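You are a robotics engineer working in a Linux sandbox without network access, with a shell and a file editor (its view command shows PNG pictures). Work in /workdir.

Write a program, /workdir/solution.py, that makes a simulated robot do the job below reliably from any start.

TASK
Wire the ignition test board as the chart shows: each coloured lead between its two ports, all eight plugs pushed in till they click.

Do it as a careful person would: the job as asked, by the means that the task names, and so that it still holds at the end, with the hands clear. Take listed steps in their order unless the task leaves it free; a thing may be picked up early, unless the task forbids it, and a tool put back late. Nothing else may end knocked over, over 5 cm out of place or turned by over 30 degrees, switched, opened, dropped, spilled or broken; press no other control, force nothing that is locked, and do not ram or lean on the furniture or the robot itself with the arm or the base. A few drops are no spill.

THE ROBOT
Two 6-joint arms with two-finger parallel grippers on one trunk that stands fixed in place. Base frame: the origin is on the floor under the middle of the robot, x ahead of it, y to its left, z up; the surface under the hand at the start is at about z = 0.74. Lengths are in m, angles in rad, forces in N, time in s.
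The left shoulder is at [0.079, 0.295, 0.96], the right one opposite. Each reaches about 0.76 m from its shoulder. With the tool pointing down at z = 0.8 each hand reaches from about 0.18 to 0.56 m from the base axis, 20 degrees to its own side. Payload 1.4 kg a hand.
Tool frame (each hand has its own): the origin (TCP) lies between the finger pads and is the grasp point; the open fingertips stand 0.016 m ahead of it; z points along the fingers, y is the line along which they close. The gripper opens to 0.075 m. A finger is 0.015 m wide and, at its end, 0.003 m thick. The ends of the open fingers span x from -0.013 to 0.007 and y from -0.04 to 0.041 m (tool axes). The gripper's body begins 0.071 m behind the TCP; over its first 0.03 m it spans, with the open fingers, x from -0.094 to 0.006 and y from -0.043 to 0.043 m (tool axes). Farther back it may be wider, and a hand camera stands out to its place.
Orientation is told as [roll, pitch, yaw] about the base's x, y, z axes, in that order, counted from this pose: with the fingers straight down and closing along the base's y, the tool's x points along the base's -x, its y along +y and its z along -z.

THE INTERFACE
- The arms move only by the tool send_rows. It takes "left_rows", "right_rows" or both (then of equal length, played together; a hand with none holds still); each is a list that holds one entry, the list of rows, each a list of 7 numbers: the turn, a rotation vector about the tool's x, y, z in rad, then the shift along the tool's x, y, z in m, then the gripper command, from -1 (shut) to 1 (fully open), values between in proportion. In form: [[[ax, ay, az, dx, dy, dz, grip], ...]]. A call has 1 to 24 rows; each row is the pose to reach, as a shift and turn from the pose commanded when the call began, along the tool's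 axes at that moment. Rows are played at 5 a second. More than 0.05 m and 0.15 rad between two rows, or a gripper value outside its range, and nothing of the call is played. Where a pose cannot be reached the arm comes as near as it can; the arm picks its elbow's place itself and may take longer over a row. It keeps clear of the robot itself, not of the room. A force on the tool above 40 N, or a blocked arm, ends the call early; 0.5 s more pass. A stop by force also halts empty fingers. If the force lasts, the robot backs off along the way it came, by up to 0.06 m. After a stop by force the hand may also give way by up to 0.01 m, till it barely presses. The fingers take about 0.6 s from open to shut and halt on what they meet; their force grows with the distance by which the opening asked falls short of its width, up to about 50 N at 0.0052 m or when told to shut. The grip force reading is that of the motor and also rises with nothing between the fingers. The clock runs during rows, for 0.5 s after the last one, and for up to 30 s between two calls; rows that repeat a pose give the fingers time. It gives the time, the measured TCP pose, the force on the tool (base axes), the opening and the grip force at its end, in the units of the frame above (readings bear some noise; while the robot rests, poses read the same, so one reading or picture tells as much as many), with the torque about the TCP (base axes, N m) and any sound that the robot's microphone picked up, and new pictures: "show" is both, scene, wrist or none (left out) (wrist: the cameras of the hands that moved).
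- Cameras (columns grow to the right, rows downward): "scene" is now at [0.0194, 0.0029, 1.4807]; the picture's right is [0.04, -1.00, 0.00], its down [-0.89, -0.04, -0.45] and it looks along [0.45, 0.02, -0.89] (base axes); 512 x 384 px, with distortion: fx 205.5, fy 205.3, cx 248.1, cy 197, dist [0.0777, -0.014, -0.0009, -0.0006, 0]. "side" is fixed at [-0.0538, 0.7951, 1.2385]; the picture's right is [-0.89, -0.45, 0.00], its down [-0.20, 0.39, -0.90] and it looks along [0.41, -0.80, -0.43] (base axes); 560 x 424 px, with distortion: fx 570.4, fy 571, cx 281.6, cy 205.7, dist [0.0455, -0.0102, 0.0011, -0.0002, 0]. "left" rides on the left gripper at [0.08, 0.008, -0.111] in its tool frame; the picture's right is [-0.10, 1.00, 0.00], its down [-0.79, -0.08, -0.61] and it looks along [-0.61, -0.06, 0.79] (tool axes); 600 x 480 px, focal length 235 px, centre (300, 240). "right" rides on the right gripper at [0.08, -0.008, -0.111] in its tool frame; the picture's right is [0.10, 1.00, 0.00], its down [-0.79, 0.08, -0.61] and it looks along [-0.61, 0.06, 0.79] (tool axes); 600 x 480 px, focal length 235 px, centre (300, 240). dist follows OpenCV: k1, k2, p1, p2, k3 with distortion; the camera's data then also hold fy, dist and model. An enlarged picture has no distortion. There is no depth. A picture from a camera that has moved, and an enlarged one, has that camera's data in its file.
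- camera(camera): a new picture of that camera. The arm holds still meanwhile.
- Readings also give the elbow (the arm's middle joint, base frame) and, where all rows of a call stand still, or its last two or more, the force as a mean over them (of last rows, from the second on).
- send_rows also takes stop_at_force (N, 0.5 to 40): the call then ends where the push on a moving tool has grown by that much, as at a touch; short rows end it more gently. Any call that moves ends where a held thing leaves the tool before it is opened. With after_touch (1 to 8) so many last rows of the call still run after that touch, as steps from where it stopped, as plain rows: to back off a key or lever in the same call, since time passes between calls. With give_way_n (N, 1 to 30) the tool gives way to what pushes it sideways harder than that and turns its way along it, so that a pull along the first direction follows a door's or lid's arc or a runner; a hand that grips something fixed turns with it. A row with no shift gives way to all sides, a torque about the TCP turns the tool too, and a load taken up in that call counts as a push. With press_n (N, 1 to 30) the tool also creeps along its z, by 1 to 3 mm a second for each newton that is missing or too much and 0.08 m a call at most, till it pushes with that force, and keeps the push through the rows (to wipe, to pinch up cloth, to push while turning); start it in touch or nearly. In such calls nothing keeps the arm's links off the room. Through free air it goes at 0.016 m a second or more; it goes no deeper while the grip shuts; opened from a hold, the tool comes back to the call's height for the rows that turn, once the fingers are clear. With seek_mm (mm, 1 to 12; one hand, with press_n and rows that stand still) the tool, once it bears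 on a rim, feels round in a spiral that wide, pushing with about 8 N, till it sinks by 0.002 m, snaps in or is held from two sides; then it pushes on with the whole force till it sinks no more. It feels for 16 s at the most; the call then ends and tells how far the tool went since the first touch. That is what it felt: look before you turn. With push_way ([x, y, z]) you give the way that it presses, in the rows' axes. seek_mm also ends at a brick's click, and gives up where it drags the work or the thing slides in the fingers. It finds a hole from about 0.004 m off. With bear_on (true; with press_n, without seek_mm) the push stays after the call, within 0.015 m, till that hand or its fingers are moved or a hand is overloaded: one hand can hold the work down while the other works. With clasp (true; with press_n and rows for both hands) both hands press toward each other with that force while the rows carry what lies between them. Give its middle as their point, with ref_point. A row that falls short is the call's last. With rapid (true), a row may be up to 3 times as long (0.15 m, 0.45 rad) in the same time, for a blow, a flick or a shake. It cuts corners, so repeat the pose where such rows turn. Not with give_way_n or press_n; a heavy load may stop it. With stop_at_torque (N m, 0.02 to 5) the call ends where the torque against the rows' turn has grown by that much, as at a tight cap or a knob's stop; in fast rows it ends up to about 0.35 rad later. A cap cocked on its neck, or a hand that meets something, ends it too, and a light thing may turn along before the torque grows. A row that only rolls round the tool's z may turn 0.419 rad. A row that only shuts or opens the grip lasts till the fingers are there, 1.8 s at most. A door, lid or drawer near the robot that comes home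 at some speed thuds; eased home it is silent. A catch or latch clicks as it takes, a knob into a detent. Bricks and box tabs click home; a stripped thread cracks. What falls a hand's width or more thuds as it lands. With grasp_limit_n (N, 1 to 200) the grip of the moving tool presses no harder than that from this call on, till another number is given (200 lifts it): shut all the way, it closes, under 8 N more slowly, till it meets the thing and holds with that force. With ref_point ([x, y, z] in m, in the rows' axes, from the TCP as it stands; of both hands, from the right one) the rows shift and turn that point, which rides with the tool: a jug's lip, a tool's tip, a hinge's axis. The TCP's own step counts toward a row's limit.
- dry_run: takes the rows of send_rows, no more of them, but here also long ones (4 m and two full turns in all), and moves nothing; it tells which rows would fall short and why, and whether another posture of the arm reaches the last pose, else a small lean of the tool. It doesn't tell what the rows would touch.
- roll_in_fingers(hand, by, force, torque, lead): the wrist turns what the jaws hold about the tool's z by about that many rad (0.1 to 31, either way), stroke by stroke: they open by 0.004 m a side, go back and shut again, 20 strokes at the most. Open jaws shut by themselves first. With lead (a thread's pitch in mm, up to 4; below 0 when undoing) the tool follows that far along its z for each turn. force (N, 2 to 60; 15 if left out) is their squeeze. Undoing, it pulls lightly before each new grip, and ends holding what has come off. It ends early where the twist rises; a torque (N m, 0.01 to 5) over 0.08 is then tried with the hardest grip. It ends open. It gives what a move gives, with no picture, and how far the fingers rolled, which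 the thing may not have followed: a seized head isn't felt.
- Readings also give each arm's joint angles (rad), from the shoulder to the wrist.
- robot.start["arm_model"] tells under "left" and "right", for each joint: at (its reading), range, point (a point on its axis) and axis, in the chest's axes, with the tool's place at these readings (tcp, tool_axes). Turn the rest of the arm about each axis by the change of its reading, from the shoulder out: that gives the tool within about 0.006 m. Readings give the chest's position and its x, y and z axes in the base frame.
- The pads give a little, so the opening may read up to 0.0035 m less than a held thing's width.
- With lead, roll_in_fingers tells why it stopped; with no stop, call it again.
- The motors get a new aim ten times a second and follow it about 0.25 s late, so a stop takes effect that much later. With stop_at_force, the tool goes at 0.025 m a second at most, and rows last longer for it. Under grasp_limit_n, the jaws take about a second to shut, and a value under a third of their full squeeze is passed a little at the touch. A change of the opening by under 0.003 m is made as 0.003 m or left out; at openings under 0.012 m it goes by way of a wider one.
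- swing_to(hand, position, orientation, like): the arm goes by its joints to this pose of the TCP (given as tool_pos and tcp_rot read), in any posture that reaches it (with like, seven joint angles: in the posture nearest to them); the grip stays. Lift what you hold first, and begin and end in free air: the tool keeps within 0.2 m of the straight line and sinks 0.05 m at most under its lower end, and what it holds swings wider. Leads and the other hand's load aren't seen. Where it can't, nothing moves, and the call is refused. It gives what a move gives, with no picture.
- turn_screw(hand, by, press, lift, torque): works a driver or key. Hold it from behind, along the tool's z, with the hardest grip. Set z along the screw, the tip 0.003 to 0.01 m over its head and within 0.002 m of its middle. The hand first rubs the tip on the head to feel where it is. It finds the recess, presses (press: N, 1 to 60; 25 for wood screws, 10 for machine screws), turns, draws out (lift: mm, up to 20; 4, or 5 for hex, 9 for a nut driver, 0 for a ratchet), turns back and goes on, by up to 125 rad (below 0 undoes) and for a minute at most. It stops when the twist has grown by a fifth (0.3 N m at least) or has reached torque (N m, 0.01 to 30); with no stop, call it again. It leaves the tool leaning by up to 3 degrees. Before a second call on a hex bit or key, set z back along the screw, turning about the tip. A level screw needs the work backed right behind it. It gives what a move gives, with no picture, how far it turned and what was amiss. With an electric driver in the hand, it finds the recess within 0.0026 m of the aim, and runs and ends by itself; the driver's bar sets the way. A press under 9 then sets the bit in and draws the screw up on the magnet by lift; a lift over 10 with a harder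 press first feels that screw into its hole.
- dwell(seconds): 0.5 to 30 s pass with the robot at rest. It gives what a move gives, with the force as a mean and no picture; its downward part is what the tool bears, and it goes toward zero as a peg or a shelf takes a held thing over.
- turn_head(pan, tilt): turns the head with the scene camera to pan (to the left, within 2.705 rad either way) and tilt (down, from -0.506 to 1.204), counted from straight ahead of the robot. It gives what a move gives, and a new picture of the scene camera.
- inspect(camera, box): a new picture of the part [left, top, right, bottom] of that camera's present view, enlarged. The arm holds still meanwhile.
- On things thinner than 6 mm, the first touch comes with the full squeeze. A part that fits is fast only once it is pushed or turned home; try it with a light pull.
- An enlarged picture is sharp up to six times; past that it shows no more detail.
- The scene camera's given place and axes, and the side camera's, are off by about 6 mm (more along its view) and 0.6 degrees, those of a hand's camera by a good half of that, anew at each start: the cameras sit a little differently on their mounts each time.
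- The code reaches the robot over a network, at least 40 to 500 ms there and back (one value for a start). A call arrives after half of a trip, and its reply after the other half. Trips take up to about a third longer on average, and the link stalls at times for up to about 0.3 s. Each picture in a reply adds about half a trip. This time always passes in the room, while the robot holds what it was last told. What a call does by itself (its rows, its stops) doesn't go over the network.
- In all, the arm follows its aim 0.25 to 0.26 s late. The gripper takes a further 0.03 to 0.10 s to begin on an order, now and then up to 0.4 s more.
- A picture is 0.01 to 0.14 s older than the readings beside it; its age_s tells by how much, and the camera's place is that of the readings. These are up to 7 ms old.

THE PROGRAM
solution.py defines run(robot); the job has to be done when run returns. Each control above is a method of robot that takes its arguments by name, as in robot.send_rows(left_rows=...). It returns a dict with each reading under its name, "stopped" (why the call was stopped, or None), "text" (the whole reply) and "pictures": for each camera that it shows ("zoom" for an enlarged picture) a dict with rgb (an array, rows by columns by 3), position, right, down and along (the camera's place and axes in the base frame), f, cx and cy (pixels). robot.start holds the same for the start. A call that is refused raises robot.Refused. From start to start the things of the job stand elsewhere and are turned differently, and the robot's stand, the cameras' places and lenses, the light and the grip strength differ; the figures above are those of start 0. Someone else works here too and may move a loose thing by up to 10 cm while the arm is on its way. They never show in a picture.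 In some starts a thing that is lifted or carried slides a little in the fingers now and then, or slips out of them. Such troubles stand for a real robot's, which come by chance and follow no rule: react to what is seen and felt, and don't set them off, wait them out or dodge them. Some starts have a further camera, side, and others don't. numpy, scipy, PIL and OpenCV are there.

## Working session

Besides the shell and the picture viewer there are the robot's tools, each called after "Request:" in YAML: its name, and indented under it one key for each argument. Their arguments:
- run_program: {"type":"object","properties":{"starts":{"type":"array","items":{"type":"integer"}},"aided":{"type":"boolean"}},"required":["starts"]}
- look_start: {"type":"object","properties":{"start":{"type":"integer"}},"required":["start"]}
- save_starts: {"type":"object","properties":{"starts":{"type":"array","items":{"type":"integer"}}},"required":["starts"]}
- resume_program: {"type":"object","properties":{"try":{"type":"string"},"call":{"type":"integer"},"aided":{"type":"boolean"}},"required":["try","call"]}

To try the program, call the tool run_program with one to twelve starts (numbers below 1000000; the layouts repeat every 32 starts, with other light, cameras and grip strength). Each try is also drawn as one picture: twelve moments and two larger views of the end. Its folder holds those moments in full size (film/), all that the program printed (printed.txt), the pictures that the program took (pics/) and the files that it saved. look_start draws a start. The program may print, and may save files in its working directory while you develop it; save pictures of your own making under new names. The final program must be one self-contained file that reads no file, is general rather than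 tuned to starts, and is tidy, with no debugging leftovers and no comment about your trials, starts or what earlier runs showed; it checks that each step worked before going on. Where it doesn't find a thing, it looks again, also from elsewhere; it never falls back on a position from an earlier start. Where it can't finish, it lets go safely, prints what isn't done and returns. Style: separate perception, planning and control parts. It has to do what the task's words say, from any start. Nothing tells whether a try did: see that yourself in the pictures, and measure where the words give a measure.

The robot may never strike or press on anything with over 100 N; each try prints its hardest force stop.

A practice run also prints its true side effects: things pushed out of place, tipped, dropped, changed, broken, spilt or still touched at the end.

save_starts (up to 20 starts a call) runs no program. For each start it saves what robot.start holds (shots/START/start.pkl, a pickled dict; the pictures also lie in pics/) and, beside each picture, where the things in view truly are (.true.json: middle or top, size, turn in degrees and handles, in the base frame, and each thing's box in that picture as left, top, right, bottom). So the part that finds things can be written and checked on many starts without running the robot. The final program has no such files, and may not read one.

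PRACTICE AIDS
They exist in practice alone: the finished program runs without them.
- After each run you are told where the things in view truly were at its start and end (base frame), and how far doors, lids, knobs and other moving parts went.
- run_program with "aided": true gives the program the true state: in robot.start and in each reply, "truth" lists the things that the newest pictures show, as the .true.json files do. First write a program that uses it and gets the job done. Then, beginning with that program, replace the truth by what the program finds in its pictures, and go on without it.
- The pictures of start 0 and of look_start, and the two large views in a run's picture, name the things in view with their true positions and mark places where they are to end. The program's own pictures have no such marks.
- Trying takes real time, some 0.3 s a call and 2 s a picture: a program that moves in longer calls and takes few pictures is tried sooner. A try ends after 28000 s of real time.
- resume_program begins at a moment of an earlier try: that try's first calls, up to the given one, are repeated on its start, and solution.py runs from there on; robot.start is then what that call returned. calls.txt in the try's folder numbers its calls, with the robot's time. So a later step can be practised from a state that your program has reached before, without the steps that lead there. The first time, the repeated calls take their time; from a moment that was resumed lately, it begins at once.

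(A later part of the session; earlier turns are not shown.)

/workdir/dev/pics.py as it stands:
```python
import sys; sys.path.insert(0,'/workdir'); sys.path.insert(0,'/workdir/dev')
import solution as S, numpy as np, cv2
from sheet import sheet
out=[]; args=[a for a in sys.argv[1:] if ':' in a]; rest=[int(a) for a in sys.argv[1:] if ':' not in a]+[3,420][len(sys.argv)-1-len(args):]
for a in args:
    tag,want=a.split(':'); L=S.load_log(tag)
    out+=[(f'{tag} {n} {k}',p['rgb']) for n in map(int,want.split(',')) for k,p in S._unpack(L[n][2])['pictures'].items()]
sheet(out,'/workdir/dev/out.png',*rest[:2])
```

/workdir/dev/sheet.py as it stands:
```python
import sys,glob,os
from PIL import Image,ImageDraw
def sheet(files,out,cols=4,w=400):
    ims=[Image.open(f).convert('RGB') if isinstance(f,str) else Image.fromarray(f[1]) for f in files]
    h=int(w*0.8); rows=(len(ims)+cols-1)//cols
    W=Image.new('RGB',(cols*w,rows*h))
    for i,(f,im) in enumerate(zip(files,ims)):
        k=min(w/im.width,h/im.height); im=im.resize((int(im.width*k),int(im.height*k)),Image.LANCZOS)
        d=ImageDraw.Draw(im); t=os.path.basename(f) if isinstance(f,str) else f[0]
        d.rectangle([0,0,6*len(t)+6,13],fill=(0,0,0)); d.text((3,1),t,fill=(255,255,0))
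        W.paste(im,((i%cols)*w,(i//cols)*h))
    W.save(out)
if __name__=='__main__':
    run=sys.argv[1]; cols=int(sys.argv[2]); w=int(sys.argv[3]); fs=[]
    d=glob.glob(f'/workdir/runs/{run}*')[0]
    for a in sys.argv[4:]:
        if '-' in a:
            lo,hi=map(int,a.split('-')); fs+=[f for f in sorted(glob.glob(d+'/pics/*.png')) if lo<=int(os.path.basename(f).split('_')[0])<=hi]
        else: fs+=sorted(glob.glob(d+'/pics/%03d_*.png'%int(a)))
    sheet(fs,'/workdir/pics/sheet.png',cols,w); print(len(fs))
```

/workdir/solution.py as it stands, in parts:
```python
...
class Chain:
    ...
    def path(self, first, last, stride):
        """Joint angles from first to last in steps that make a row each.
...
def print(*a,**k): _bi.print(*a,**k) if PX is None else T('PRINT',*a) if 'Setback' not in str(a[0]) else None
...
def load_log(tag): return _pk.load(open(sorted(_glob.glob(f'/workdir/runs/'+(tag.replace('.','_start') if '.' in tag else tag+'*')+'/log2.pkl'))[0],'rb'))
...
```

```bash
cd /workdir; sed -n '/^109 /,$p' runs/025_start8/trace.txt | cut -c1-200 | head -190
```

```text
109 CHOOSE t=130 left white C 2.47 [-211.7 152.9 -36.6] hd102 dip1 truth-err[0.5 0.6 -2.7] dip0 lean33 roll6 c1.0 crowd [0.0, 1.0, 0.4, 0.0, 0.0, 0.0]
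111  loc  err[3.0 3.8 6.3][2.2 -0.0 3.2]
112  plug [-212.3 152.4 -33.9] hd102 dip1 sh0.85 truth-err[-0.1 0.1 0.1] dip0 miss [-4.6 -0.5 -62.2]
112  replan lean33 roll6 c1.2
114  plug [-212.7 152.4 -34.3] hd102 dip1 sh0.88 truth-err[-0.5 0.1 -0.4] dip0 miss [1.2 0.4 -21.6]
114  replan lean33 roll6 c1.2
116  plug [-213.1 152.9 -34.7] hd102 dip0 sh0.89 truth-err[-0.9 0.6 -0.7] dip0 miss [1.3 0.2 -8.9]
118  plug [-213.3 153.5 -34.7] hd102 dip0 sh0.87 truth-err[-1.1 1.3 -0.7] dip0 miss [0.3 -0.1 -4.5]
120  plug [-213.4 153.4 -35.1] hd102 dip-0 sh0.87 truth-err[-1.2 1.2 -1.1] dip0 miss [0.7 -0.4 -5.0]
122  plug [-213.4 153.2 -35.4] hd102 dip-1 sh0.86 truth-err[-1.2 0.9 -1.2] dip0 miss [1.8 -0.5 -6.1]
124  plug [-213.1 153.8 -35.4] hd103 dip1 sh0.90 truth-err[-0.9 1.5 -1.5] dip0 miss [4.1 -2.3 -5.7]
126  plug [-213.0 152.7 -34.2] hd102 dip1 sh0.88 truth-err[-0.8 0.4 -0.3] dip0 miss [-2.1 -1.1 -8.9]
128  plug [-212.4 152.3 -34.2] hd102 dip1 sh0.87 truth-err[-0.2 0.0 -0.3] dip0 miss [-0.1 0.2 -9.4]
130  plug [-213.1 152.8 -34.5] hd102 dip1 sh0.85 truth-err[-0.8 0.5 -0.6] dip0 miss [0.9 -0.7 -2.1]
131  grip 0.0 0.0101
133  held out12.5 deep4.6 y0.1 lean33.3 yaw1.2 sh0.80 w10.1 truth-err[0.3 -0.6 1.1] dip-1
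136  loc tip[7.1 20.1 15.4] tilt[-2.8 -3.6] err[-3.7 -3.2 -10.1][-1.7 2.7 0.8]
137  held out12.6 deep3.9 y0.1 lean33.6 yaw1.0 sh0.80 w10.1 truth-err[1.1 0.3 -0.8] dip85
139  loc tip[-0.9 -2.6 7.0] tilt[0.1 0.3]
141  loc tip[-0.2 1.0 2.7] tilt[-0.4 0.5]
143  loc tip[1.2 -0.7 2.5] tilt[-0.6 0.6]
144  held out12.6 deep4.1 y0.1 lean32.9 yaw0.9 sh0.75 w10.1 truth-err[0.3 0.6 -0.5] dip89
146  loc tip[0.2 -1.0 -1.0] tilt[-1.7 0.7]
147  press 5 [0.7, -1.8, 2.8] [-1.3 -1.0 -0.2]
148  press 9 [2.1, -1.0, 5.8] [-2.9 -1.4 -3.0]
149  press 13 [-2.1, -1.0, 14.9] [-4.8 -2.4 -1.3]
150 TXT ['heard: snap']
150  press 16 [0.2, -0.8, 13.5] [-7.8 -2.3 -7.3]
151  press -0 [-0.9, 0.3, 0.2] [-2.1 -2.7 -0.5]
152  loc tip[0.5 -0.2 -14.2] tilt[-1.8 0.5]
153  grip 0.021 0.021
157  stands white True 0.51
157 CHOOSE t=188 left white 1 -21.33 [-56.2 32.5 -32.4] hd173 dip10 truth-err[2.6 0.1 -3.5] dip26 lean-8 roll0 c8.5 crowd [0.0, 0.0, 0.0, 0.0, 0.0]
159  loc  err[-3.4 3.6 -2.6][0.5 2.5 2.7]
159 SETBACK the white plug was not under the hand
162  stands white True 0.76
162 CHOOSE t=199 right white 1 -21.07 [-56.3 32.5 -32.2] hd173 dip12 truth-err[2.5 0.1 -3.3] dip26 lean-8 roll0 c8.5 crowd [0.0, 0.0, 0.0, 0.0, 0.0]
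164  loc  err[7.5 -30.2 -9.4][-6.8 0.8 2.5]
165  plug [-58.3 32.0 -28.5] hd171 dip27 sh0.84 truth-err[1.1 -0.2 -1.2] dip26 miss [-5.6 2.4 -43.3]
165  replan lean25 roll-12 c1.0
167  plug [-56.2 26.4 -25.8] hd172 dip24 sh0.92 truth-err[3.1 -5.8 1.7] dip26 miss [-6.1 -6.7 -17.9]
169  plug [-58.8 23.8 -27.1] hd174 dip23 sh0.91 truth-err[3.4 -5.7 1.6] dip24 miss [2.5 -3.6 -20.4]
169  replan lean15 roll-0 c8.0
171  plug [-63.2 24.4 -29.9] hd175 dip24 sh0.83 truth-err[0.9 -4.2 -1.3] dip23 miss [5.4 -1.7 -12.0]
173  plug [-70.4 18.4 -31.9] hd178 dip22 sh0.80 truth-err[2.6 -4.4 -2.1] dip20 miss [8.1 -4.5 -8.6]
175  plug [-76.2 17.3 -32.4] hd-179 dip18 sh0.87 truth-err[0.7 -3.8 -1.2] dip17 miss [5.8 -2.4 -9.5]
177  plug [-74.8 15.6 -32.5] hd-179 dip16 sh0.85 truth-err[2.1 -5.5 -1.1] dip17 miss [-3.1 -2.0 -9.0]
179  plug [-74.2 14.8 -32.6] hd-179 dip16 sh0.86 truth-err[2.7 -6.3 -1.2] dip17 miss [-1.8 -0.9 -9.4]
181  plug [-75.8 12.4 -32.8] hd-180 dip19 sh0.83 truth-err[2.2 -6.7 -2.7] dip19 miss [1.3 -1.9 1.0]
182  grip 0.0 0.0101
184  held out14.2 deep6.7 y0.2 lean14.7 yaw0.6 sh0.83 w10.1 truth-err[1.8 -2.4 -1.6] dip16
184 REST [-114.3 -53.3 -9.8] [-0.50 -0.87 -0.04]
186  loc  err[10.2 -30.9 -2.0][-5.5 1.2 2.9]
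188  grip 0.025 0.025
192  stands white True 0.51
192 CHOOSE t=241 left white 1 -21.76 [-105.6 -50.5 -34.8] hd-136 dip2 truth-err[1.7 0.5 -3.1] dip19 lean15 roll6 c8.1 crowd [0.0, 0.0, 0.0, 0.0, 0.0]
194  loc  err[0.5 2.1 -1.0][1.9 2.6 3.0]
195  plug [-107.9 -50.8 -29.9] hd-132 dip18 sh0.85 truth-err[-0.1 -0.0 0.2] dip19 miss [5.3 4.5 -53.1]
195  replan lean33 roll-0 c0.0
197  plug [-109.3 -49.3 -30.6] hd-131 dip18 sh0.75 truth-err[-1.4 1.5 -0.4] dip19 miss [1.8 3.9 -23.8]
197  replan lean33 roll0 c0.0
199  plug [-110.1 -48.6 -31.4] hd-132 dip13 sh0.77 truth-err[-3.5 2.2 0.3] dip15 miss [-0.3 1.2 -9.7]
201  plug [-109.6 -47.5 -33.0] hd-132 dip5 sh0.79 truth-err[-3.0 2.2 -0.5] dip7 miss [-1.7 -0.1 -3.3]
203  plug [-104.6 -44.9 -37.0] hd-133 dip-0 sh0.77 truth-err[-3.1 2.8 -3.0] dip1 miss [-6.9 1.7 -19.9]
205  plug [-102.0 -42.9 -38.5] hd-135 dip-0 sh0.76 truth-err[-2.6 2.9 -4.5] dip1 miss [-12.0 -1.4 -32.6]
207  plug [-101.6 -42.0 -40.8] hd-135 dip1 sh0.77 truth-err[-2.2 3.8 -7.0] dip3 miss [-14.5 -0.7 -38.8]
209  plug [-102.0 -41.8 -41.3] hd-135 dip1 sh0.77 truth-err[-2.6 4.0 -7.3] dip1 miss [-12.0 -2.3 -33.4]
211  plug [-101.6 -41.1 -43.4] hd-135 dip2 sh0.80 truth-err[-2.2 4.8 -9.6] dip2 miss [-14.2 -2.6 -39.3]
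213  plug [-100.9 -40.4 -43.2] hd-136 dip1 sh0.78 truth-err[-2.6 5.5 -9.3] dip2 miss [-12.0 -3.0 -32.9]
214 TXT ['stopped in row 4 (left hand): the force on the tool passed its limit at 40 N (the readings are from after the stop); the commanded pose is now the measured one']
214 SETBACK the left arm was stopped on its way
217  stands white True 0.54
217 CHOOSE t=273 right white 1 -21.37 [-93.9 -45.1 -35.0] hd-142 dip3 truth-err[2.0 0.3 -2.2] dip17 lean5 roll0 c8.2 crowd [0.0, 0.0, 0.0, 0.0, 0.0]
219  loc  err[9.4 -29.8 -1.3][-4.8 1.3 2.9]
220  plug [-95.8 -45.5 -30.6] hd-138 dip13 sh0.78 truth-err[0.5 -0.4 1.0] dip17 miss [-11.5 -5.7 -48.7]
220  replan lean25 roll0 c1.2
222  plug [-96.4 -48.9 -34.2] hd-138 dip16 sh0.89 truth-err[-0.0 -3.7 -2.8] dip17 miss [0.3 -2.0 -24.3]
222  replan lean29 roll-0 c0.7
224  plug [-95.3 -50.2 -35.1] hd-139 dip14 sh0.90 truth-err[0.9 -4.9 -3.6] dip15 miss [-1.0 -1.2 -10.0]
226  plug [-94.3 -49.6 -36.2] hd-139 dip8 sh0.91 truth-err[0.8 -4.5 -3.0] dip9 miss [0.6 -0.9 -2.4]
227 TXT ['stopped in row 3 (right hand): the force on the tool passed its limit at 40 N (the readings are from after the stop); the commanded pose is now the measured one']
227 SETBACK the right arm was stopped on its way
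228 TXT ['right hand out of reach, approached as far as the arm can: row 5 (row 5: joint 4 at its end (1 is at the shoulder); short by 0.013 m and 0.0 rad)']
228 SETBACK the right arm was stopped on its way
231  stands white True 0.5
231 CHOOSE t=290 left white 1 -19.13 [-82.5 -41.9 -34.7] hd-145 dip4 truth-err[2.2 0.7 -2.1] dip17 lean5 roll-0 c8.2 crowd [0.0, 0.0, 0.0, 0.0, 0.0]
233  loc  err[0.1 3.0 -1.4][1.5 1.9 3.1]
234  plug [-85.0 -42.5 -30.2] hd-142 dip13 sh0.80 truth-err[0.0 -0.0 1.4] dip17 miss [3.6 2.9 -39.4]
234  replan lean29 roll20 c0.5
236  plug [-85.7 -39.0 -35.8] hd-133 dip9 sh0.88 truth-err[-0.1 3.8 -3.7] dip9 miss [12.2 2.7 2.2]
238  plug [-78.4 -43.6 -34.2] hd-129 dip13 sh0.84 truth-err[-1.4 2.9 -2.5] dip14 miss [13.5 15.5 -6.0]
240  plug [-77.6 -48.7 -33.8] hd-120 dip8 sh0.89 truth-err[-2.9 1.2 -0.6] dip7 miss [11.9 3.4 -1.3]
240  replan lean29 roll30 c1.4
242  plug [-79.9 -44.7 -32.9] hd-110 dip6 sh0.88 truth-err[-4.3 0.8 -0.5] dip6 miss [9.1 2.5 -1.2]
244  plug [-79.0 -52.3 -31.4] hd-106 dip0 sh0.88 truth-err[-4.1 1.1 2.6] dip0 miss [4.9 3.3 -3.3]
246  plug [-81.4 -53.2 -32.0] hd-99 dip-3 sh0.86 truth-err[-3.8 -0.0 1.3] dip-5 miss [4.1 -2.4 -7.7]
248  plug [-82.2 -55.0 -30.6] hd-93 dip-3 sh0.86 truth-err[-4.0 0.2 2.7] dip-4 miss [3.8 0.7 -6.7]
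250  plug [-82.8 -56.4 -29.8] hd-90 dip-2 sh0.84 truth-err[-5.3 -0.3 3.3] dip-2 miss [4.5 3.6 -4.8]
251 TXT ['stopped in row 4 (left hand): the force on the tool passed its limit at 40 N (the readings are from after the stop); the commanded pose is now the measured one']
251 SETBACK the left arm was stopped on its way
254  stands white True 0.52
254 CHOOSE t=323 right white 1 -27.07 [-73.7 -75.2 -30.7] hd-108 dip26 truth-err[1.2 -0.2 0.7] dip9 lean33 roll-0 c0.0 crowd [0.0, 0.0, 0.0, 0.0, 0.0]
256  loc  err[10.9 -28.4 1.6][-4.9 1.9 2.9]
257  plug [-72.9 -75.6 -32.2] hd-117 dip9 sh0.76 truth-err[1.0 -0.8 0.9] dip9 miss [5.6 -2.0 -63.4]
257  replan lean25 roll20 c1.6
259  plug [-76.0 -78.5 -38.8] hd-118 dip8 sh0.82 truth-err[-2.2 -3.7 -5.6] dip9 miss [16.6 8.2 -35.4]
261  plug [-77.2 -80.6 -39.2] hd-118 dip8 sh0.83 truth-err[-3.3 -5.7 -6.0] dip9 miss [0.7 -1.0 -23.2]
261  replan lean25 roll20 c1.2
263  plug [-76.4 -81.4 -39.6] hd-118 dip6 sh0.85 truth-err[-3.7 -6.5 -6.3] dip7 miss [1.3 -2.2 -10.5]
265  plug [-75.9 -81.3 -39.8] hd-118 dip7 sh0.84 truth-err[-3.1 -6.5 -6.5] dip7 miss [-0.1 -0.4 -11.6]
267  plug [-74.4 -81.9 -41.4] hd-117 dip3 sh0.86 truth-err[-2.5 -6.1 -7.8] dip2 miss [-0.1 -1.4 -4.0]
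269  plug [-73.4 -82.4 -40.4] hd-118 dip5 sh0.88 truth-err[-2.6 -6.6 -6.8] dip4 miss [-3.9 -2.0 -3.8]
271  plug [-75.2 -80.2 -41.0] hd-116 dip3 sh0.85 truth-err[-2.2 -5.5 -7.2] dip3 miss [0.8 2.2 -8.4]
272 TXT ['stopped in row 4 (right hand): the force on the tool passed its limit at 224 N (the readings are from after the stop); the commanded pose is now the measured one']
272 SETBACK the right arm was stopped on its way
273 TXT ['stopped in row 1 (right hand): the force on the tool passed its limit at 46 N (the readings are from after the stop); the commanded pose is now the measured one']
273 SETBACK the right arm was stopped on its way
274 TXT ['stopped in row 1 (right hand): the force on the tool passed its limit at 43 N (the readings are from after the stop); the commanded pose is now the measured one']
274 SETBACK the right arm was stopped on its way
274 PRINT While clearing off: the right arm was stopped on its way
275 TXT ['stopped in row 1 (right hand): the force on the tool passed its limit at 40 N (the readings are from after the stop); the commanded pose is now the measured one']
275 SETBACK the right arm was stopped on its way
279  stands white True 0.55
279 CHOOSE t=353 right white 1 -24.49 [-71.8 -72.1 -29.7] hd-105 dip28 truth-err[0.4 0.9 1.6] dip6 lean33 roll6 c0.1 crowd [0.0, 0.0, 0.0, 0.0, 0.0]
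281  loc  err[10.3 -29.4 0.6][-5.3 1.8 2.9]
281 SETBACK the white plug was not under the hand
284  stands white True 0.74
284 CHOOSE t=368 left white 1 -24.47 [-71.9 -72.2 -29.5] hd-105 dip28 truth-err[0.3 0.8 1.7] dip6 lean33 roll30 c0.4 crowd [0.0, 0.0, 0.0, 0.0, 0.0]
286  loc  err[2.1 5.1 -7.1][1.4 2.4 2.5]
286 SETBACK the white plug was not under the hand
289  stands white True 0.73
289 CHOOSE t=379 right white 1 -22.07 [-71.9 -72.2 -29.4] hd-105 dip29 truth-err[0.3 0.9 1.8] dip6 lean33 roll-0 c0.0 crowd [0.0, 0.0, 0.0, 0.0, 0.0]
291  loc  err[9.8 -28.9 0.1][-4.9 1.9 2.9]
292  plug [-70.8 -72.7 -32.9] hd-116 dip6 sh0.77 truth-err[0.2 0.0 0.5] dip6 miss [12.2 -1.7 -58.1]
292  replan lean25 roll30 c3.6
293 TXT ['stopped in row 8 (right hand): the force on the tool passed its limit at 40 N (the readings are from after the stop); the commanded pose is now the measured one']
293 SETBACK the right arm was stopped on its way
296  stands white True 0.56
296 CHOOSE t=395 left white 1 -21.84 [-72.8 -72.4 -28.1] hd-102 dip31 truth-err[-0.4 0.7 2.9] dip6 lean33 roll30 c0.5 crowd [0.0, 0.0, 0.0, 0.0, 0.0]
298  loc  err[2.4 5.5 -7.4][1.4 2.2 2.5]
298 SETBACK the white plug was not under the hand
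301  stands white True 0.73
301 CHOOSE t=408 right white 1 -19.57 [-72.7 -72.4 -28.4] hd-103 dip31 truth-err[-0.3 0.7 2.7] dip6 lean33 roll-0 c0.0 crowd [0.0, 0.0, 0.0, 0.0, 0.0]
303  loc  err[9.5 -29.2 -1.3][-5.0 1.5 2.8]
304  plug [-71.1 -73.1 -32.9] hd-115 dip6 sh0.78 truth-err[-0.1 -0.4 0.5] dip6 miss [18.1 -3.0 -62.6]
304  replan lean25 roll30 c3.2
305 TXT ['stopped in row 9 (right hand): the force on the tool passed its limit at 40 N (the readings are from after the stop); the commanded pose is now the measured one']
305 SETBACK the right arm was stopped on its way
308  stands white True 0.55
308 CHOOSE t=425 left white 1 -19.47 [-72.1 -73.3 -30.1] hd-105 dip28 truth-err[1.1 0.7 1.2] dip7 lean33 roll30 c0.4 crowd [0.0, 0.0, 0.0, 0.0, 0.0]
310  loc  err[1.3 4.6 -7.6][1.4 2.4 2.3]
310 SETBACK the white plug was not under the hand
313  stands white True 0.74
313 CHOOSE t=438 right white 1 -16.99 [-72.1 -73.2 -30.1] hd-105 dip27 truth-err[1.1 0.7 1.2] dip7 lean33 roll6 c0.1 crowd [0.0, 0.0, 0.0, 0.0, 0.0]
315  loc  err[10.8 -28.6 1.1][-5.2 1.9 2.9]
316  plug [-71.3 -73.6 -33.3] hd-115 dip8 sh0.76 truth-err[0.8 0.1 -0.1] dip7 miss [7.2 0.1 -65.7]
316  replan lean25 roll30 c2.4
318  plug [-75.3 -79.3 -41.3] hd-116 dip7 sh0.88 truth-err[-3.3 -5.6 -8.0] dip7 miss [6.8 13.1 -20.7]
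320  plug [-75.7 -81.5 -42.0] hd-115 dip9 sh0.88 truth-err[-3.6 -7.8 -8.9] dip7 miss [-4.2 1.6 -26.4]
320  replan lean25 roll20 c1.1
322  plug [-75.3 -81.0 -39.4] hd-115 dip7 sh0.83 truth-err[-3.3 -7.2 -6.1] dip7 miss [-4.0 -0.6 -9.0]
324  plug [-76.2 -79.6 -38.8] hd-116 dip7 sh0.84 truth-err[-4.1 -5.8 -5.5] dip7 miss [-0.6 -0.2 -8.8]
326  plug [-74.8 -81.1 -39.7] hd-116 dip4 sh0.87 truth-err[-3.8 -7.4 -6.1] dip4 miss [-1.7 -0.9 -3.0]
328  plug [-74.6 -81.0 -40.0] hd-116 dip3 sh0.87 truth-err[-3.7 -7.3 -6.3] dip4 miss [-1.0 0.2 -2.7]
329 TXT ['stopped in row 4 (right hand): the force on the tool passed its limit at 180 N (the readings are from after the stop); the commanded pose is now the measured one']
329 SETBACK the right arm was stopped on its way
330 TXT ['right hand out of reach, approached as far as the arm can: row 5 (row 5: joint 4 at its end (1 is at the shoulder); short by 0.024 m and 0.017 rad)']
330 SETBACK the right arm was stopped on its way
333  stands white True 0.55
333 CHOOSE t=462 left white 1 -16.97 [-70.9 -72.5 -30.4] hd-105 dip26 truth-err[1.3 0.4 1.0] dip6 lean33 roll30 c0.4 crowd [0.0, 0.0, 0.0, 0.0, 0.0]
335  loc  err[2.0 5.0 -7.5][1.5 2.5 2.5]
335 SETBACK the white plug was not under the hand
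338  stands white True 0.74
338 CHOOSE t=477 right white 1 -14.49 [-71.5 -72.5 -29.1] hd-104 dip29 truth-err[0.9 0.6 2.1] dip6 lean33 roll6 c0.1 crowd [0.0, 0.0, 0.0, 0.0, 0.0]
340  loc  err[10.3 -29.5 -0.1][-5.3 1.8 2.8]
341  plug [-70.1 -72.8 -33.8] hd-115 dip7 sh0.76 truth-err[0.9 -0.0 -0.6] dip6 miss [14.8 1.4 -61.9]
341  replan lean25 roll30 c2.5
343  plug [-74.5 -79.6 -41.8] hd-116 dip7 sh0.82 truth-err[-3.6 -6.8 -8.5] dip6 miss [14.7 -1.5 -19.0]
345  plug [-74.4 -81.4 -42.5] hd-115 dip8 sh0.88 truth-err[-3.4 -8.6 -9.3] dip6 miss [0.6 1.8 -27.9]
345 SETBACK the white plug lies out of reach
348  stands white True 0.54
348 CHOOSE t=496 left white 1 -14.46 [-71.3 -72.6 -29.9] hd-104 dip27 truth-err[1.0 0.4 1.4] dip6 lean33 roll30 c0.4 crowd [0.0, 0.0, 0.0, 0.0, 0.0]
350  loc  err[2.4 5.2 -7.5][1.5 2.4 2.6]
350 SETBACK the white plug was not under the hand
351 PRINT Not done: red plug in port A, red plug in port 2, white plug in port 1, yellow plug in port 4, yellow plug in port E
```

View /workdir/runs/025_start8/film.png

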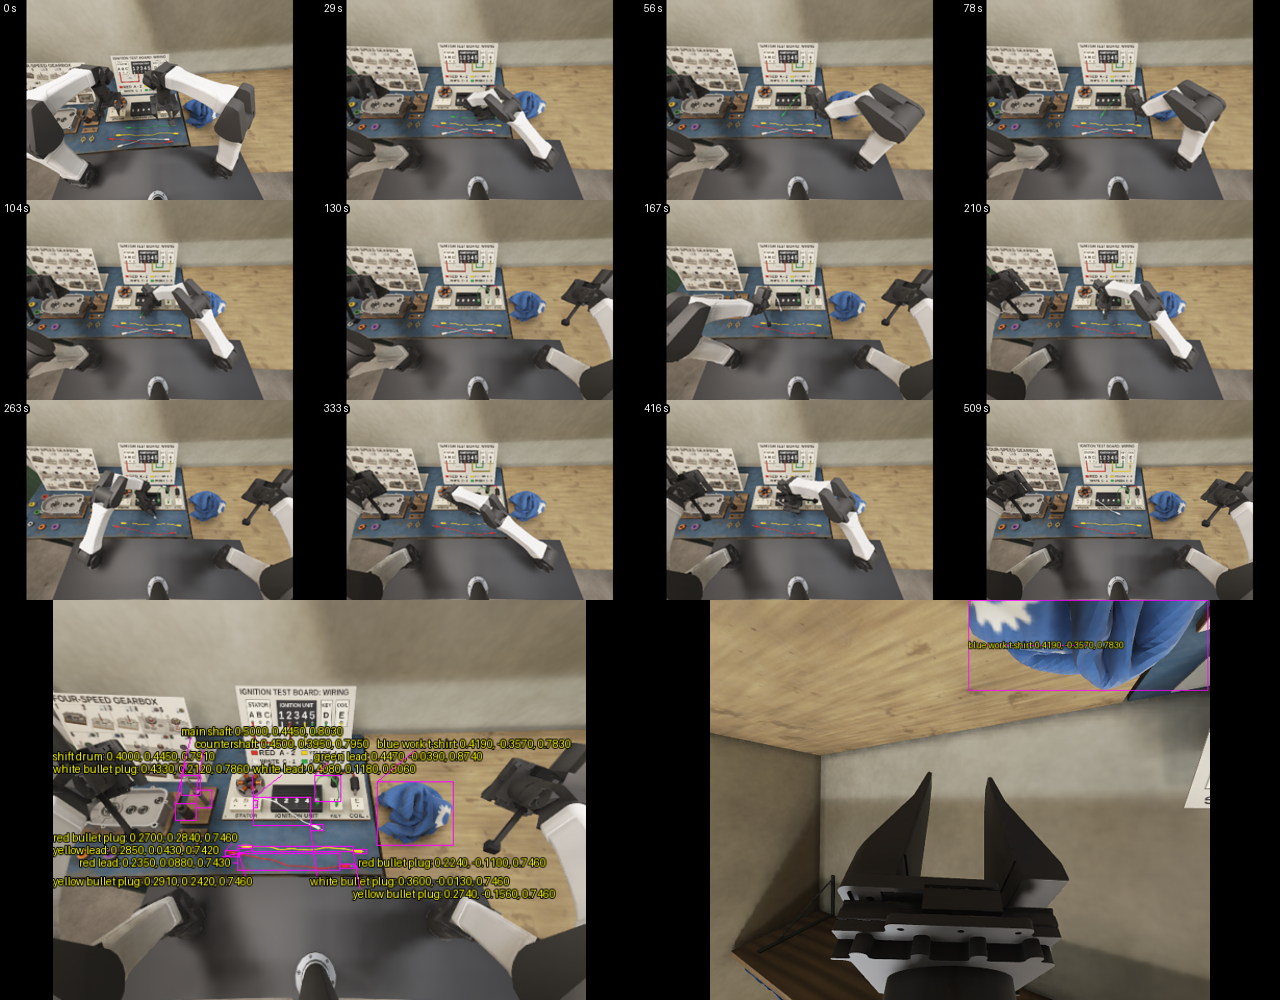

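```bash
cd /workdir; cat > dev/t40.py <<'E'
import sys; sys.path.insert(0,'/workdir')
import solution as S, numpy as np
np.set_printoptions(precision=3,suppress=True,linewidth=170)
tag,a,b=sys.argv[1],int(sys.argv[2]),int(sys.argv[3])
L=S.load_log(tag)
for n in range(a,b+1):
    name,kw,r=L[n]
    if name!='send_rows': continue
    h='left' if 'left_rows' in kw else 'right'
    rows=np.array(kw[h+'_rows'][0])
    print(n,h,len(rows),'last',rows[-1,:3],rows[-1,3:6]*1e3,'pos',np.array(r[h+'_tool_pos']),'rot',np.array(r[h+'_tcp_rot']),'F',r[h+'_ft_force'],'q',np.array(r[h+'_joint angles'])[[0,1,3,4,5,6]])
E
python3 dev/t40.py 025.8 196 216; python3 dev/t40.py 025.8 258 277; python3 dev/pics.py 025.8:194,201,203,207,256,269,271,281 4 320
```

```text
196 left 5 last [-0.058  0.051 -0.104] [ 1.079 -2.927 27.895] pos [0.325 0.004 0.791] rot [-0.065  0.251  0.784] F [-1.9, 1.0, 0.8] q [0.627 0.684 1.766 0.667 1.312 1.422]
198 left 4 last [-0.03   0.005 -0.017] [-6.688  3.68  13.352] pos [0.326 0.007 0.775] rot [-0.029  0.257  0.799] F [-3.5, 1.3, 1.0] q [0.618 0.737 1.745 0.67  1.312 1.421]
200 left 4 last [-0.015  0.002 -0.013] [-5.467  0.44   8.285] pos [0.326 0.009 0.766] rot [-0.012  0.26   0.811] F [-0.5, 0.2, -0.3] q [0.613 0.766 1.735 0.667 1.311 1.422]
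202 left 5 last [0.024 0.223 0.048] [-5.141  0.901  1.742] pos [0.33  0.009 0.778] rot [-0.074  0.483  0.742] F [-4.5, 1.5, 9.7] q [0.529 0.826 1.677 0.716 1.087 1.271]
204 left 5 last [-0.014  0.091  0.013] [-1.809 -2.383 -4.933] pos [0.33  0.012 0.789] rot [-0.037  0.59   0.738] F [-7.1, 1.6, 10.4] q [0.499 0.881 1.58  0.857 1.004 1.196]
206 left 4 last [ 0.002  0.002 -0.019] [-16.405  -5.971   8.81 ] pos [0.332 0.011 0.794] rot [0.007 0.64  0.78 ] F [-8.6, 2.3, 17.1] q [0.487 0.916 1.52  0.932 0.967 1.192]
208 left 4 last [-0.018 -0.052  0.032] [-6.231  7.993  9.46 ] pos [0.33  0.013 0.787] rot [-0.026  0.59   0.732] F [-8.2, 2.1, 21.6] q [0.497 0.895 1.56  0.88  1.009 1.18 ]
210 left 4 last [-0.005  0.005 -0.023] [-16.578  -2.718  12.374] pos [0.332 0.013 0.791] rot [0.028 0.637 0.773] F [-12.5, 4.9, 28.6] q [0.487 0.937 1.491 0.967 0.979 1.175]
212 left 4 last [ 0.016 -0.063  0.035] [-3.865  2.07   5.222] pos [0.33  0.015 0.785] rot [-0.024  0.581  0.724] F [-13.4, 3.9, 30.2] q [0.497 0.901 1.557 0.88  1.019 1.175]
214 left 4 last [-0.002  0.003 -0.022] [-16.64   -2.675  12.905] pos [0.325 0.013 0.801] rot [0.059 0.655 0.787] F [1.0, -1.2, 1.0] q [0.492 0.923 1.489 1.014 0.97  1.169]
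215 left 21 last [ 0.107 -1.701  0.283] [-108.911  325.41  -383.233] pos [0.341 0.459 1.044] rot [-0.023 -1.096  0.492] F [0.3, -0.7, 0.6] q [-0.548 -0.571  2.337  0.279  1.499 -0.024]
258 right 7 last [0.298 0.182 0.29 ] [-36.252   6.723  25.22 ] pos [0.345 0.028 0.795] rot [-0.342  0.141  0.892] F [-4.2, -6.2, 0.9] q [0.972 1.19  0.782 1.337 1.901 0.084]
260 right 5 last [-0.013  0.052 -0.01 ] [ 8.01   8.039 17.995] pos [0.336 0.021 0.777] rot [-0.337  0.195  0.888] F [-3.5, -3.6, 0.5] q [0.976 1.229 0.798 1.34  1.89  0.091]
262 right 4 last [-0.002  0.01   0.008] [-4.105 -0.081 13.219] pos [0.342 0.021 0.765] rot [-0.335  0.195  0.876] F [-2.3, -3.4, 0.4] q [0.963 1.278 0.749 1.34  1.888 0.091]
264 right 4 last [-0.001  0.003  0.004] [ 0.142 -1.702  1.392] pos [0.342 0.019 0.765] rot [-0.335  0.199  0.869] F [-2.3, -1.7, 0.7] q [0.96  1.274 0.754 1.342 1.887 0.093]
266 right 4 last [-0.002  0.001  0.008] [-4.638 -0.235  9.426] pos [0.346 0.02  0.756] rot [-0.335  0.198  0.864] F [-4.6, -6.2, 1.9] q [0.953 1.309 0.723 1.339 1.887 0.093]
268 right 4 last [-0.001  0.002  0.003] [-0.324 -0.995  1.989] pos [0.344 0.016 0.756] rot [-0.335  0.209  0.862] F [-2.2, -2.6, 1.4] q [0.951 1.304 0.735 1.342 1.885 0.093]
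270 right 5 last [ 0.001 -0.004 -0.003] [ 3.174 -1.567 -8.691] pos [0.346 0.02  0.762] rot [-0.333  0.195  0.864] F [-4.4, -6.2, 2.0] q [0.953 1.299 0.714 1.353 1.887 0.093]
272 right 4 last [ 0.035  0.042 -0.077] [ 0.097  2.411 -0.431] pos [0.345 0.029 0.734] rot [-0.387  0.218  0.847] F [-20.2, -22.1, 16.7] q [0.977 1.548 0.344 1.52  1.927 0.138]
273 right 23 last [ 0.139 -0.778  1.547] [ 423.784 -363.1    -55.493] pos [0.356 0.041 0.748] rot [-0.375  0.138  0.85 ] F [-17.0, -17.9, 10.7] q [0.972 1.461 0.431 1.435 1.927 0.131]
274 right 5 last [-0.002 -0.033  0.   ] [ 25.607 -40.354 -87.91 ] pos [0.363 0.054 0.762] rot [-0.367  0.061  0.855] F [-9.1, -9.8, 6.1] q [0.976 1.386 0.506 1.356 1.927 0.127]
275 right 21 last [ 0.249 -0.673  1.466] [ 421.997 -372.311  -95.844] pos [0.359 0.048 0.76 ] rot [-0.372  0.08   0.853] F [-19.2, -23.8, 6.6] q [0.976 1.354 0.585 1.328 1.93  0.129]
276 right 5 last [-0.001 -0.017  0.   ] [ 19.601 -40.332 -89.402] pos [0.368 0.058 0.862] rot [-0.346 -0.061  0.857] F [3.4, 6.3, 0.0] q [0.97  1.115 0.621 1.384 1.922 0.122]
```

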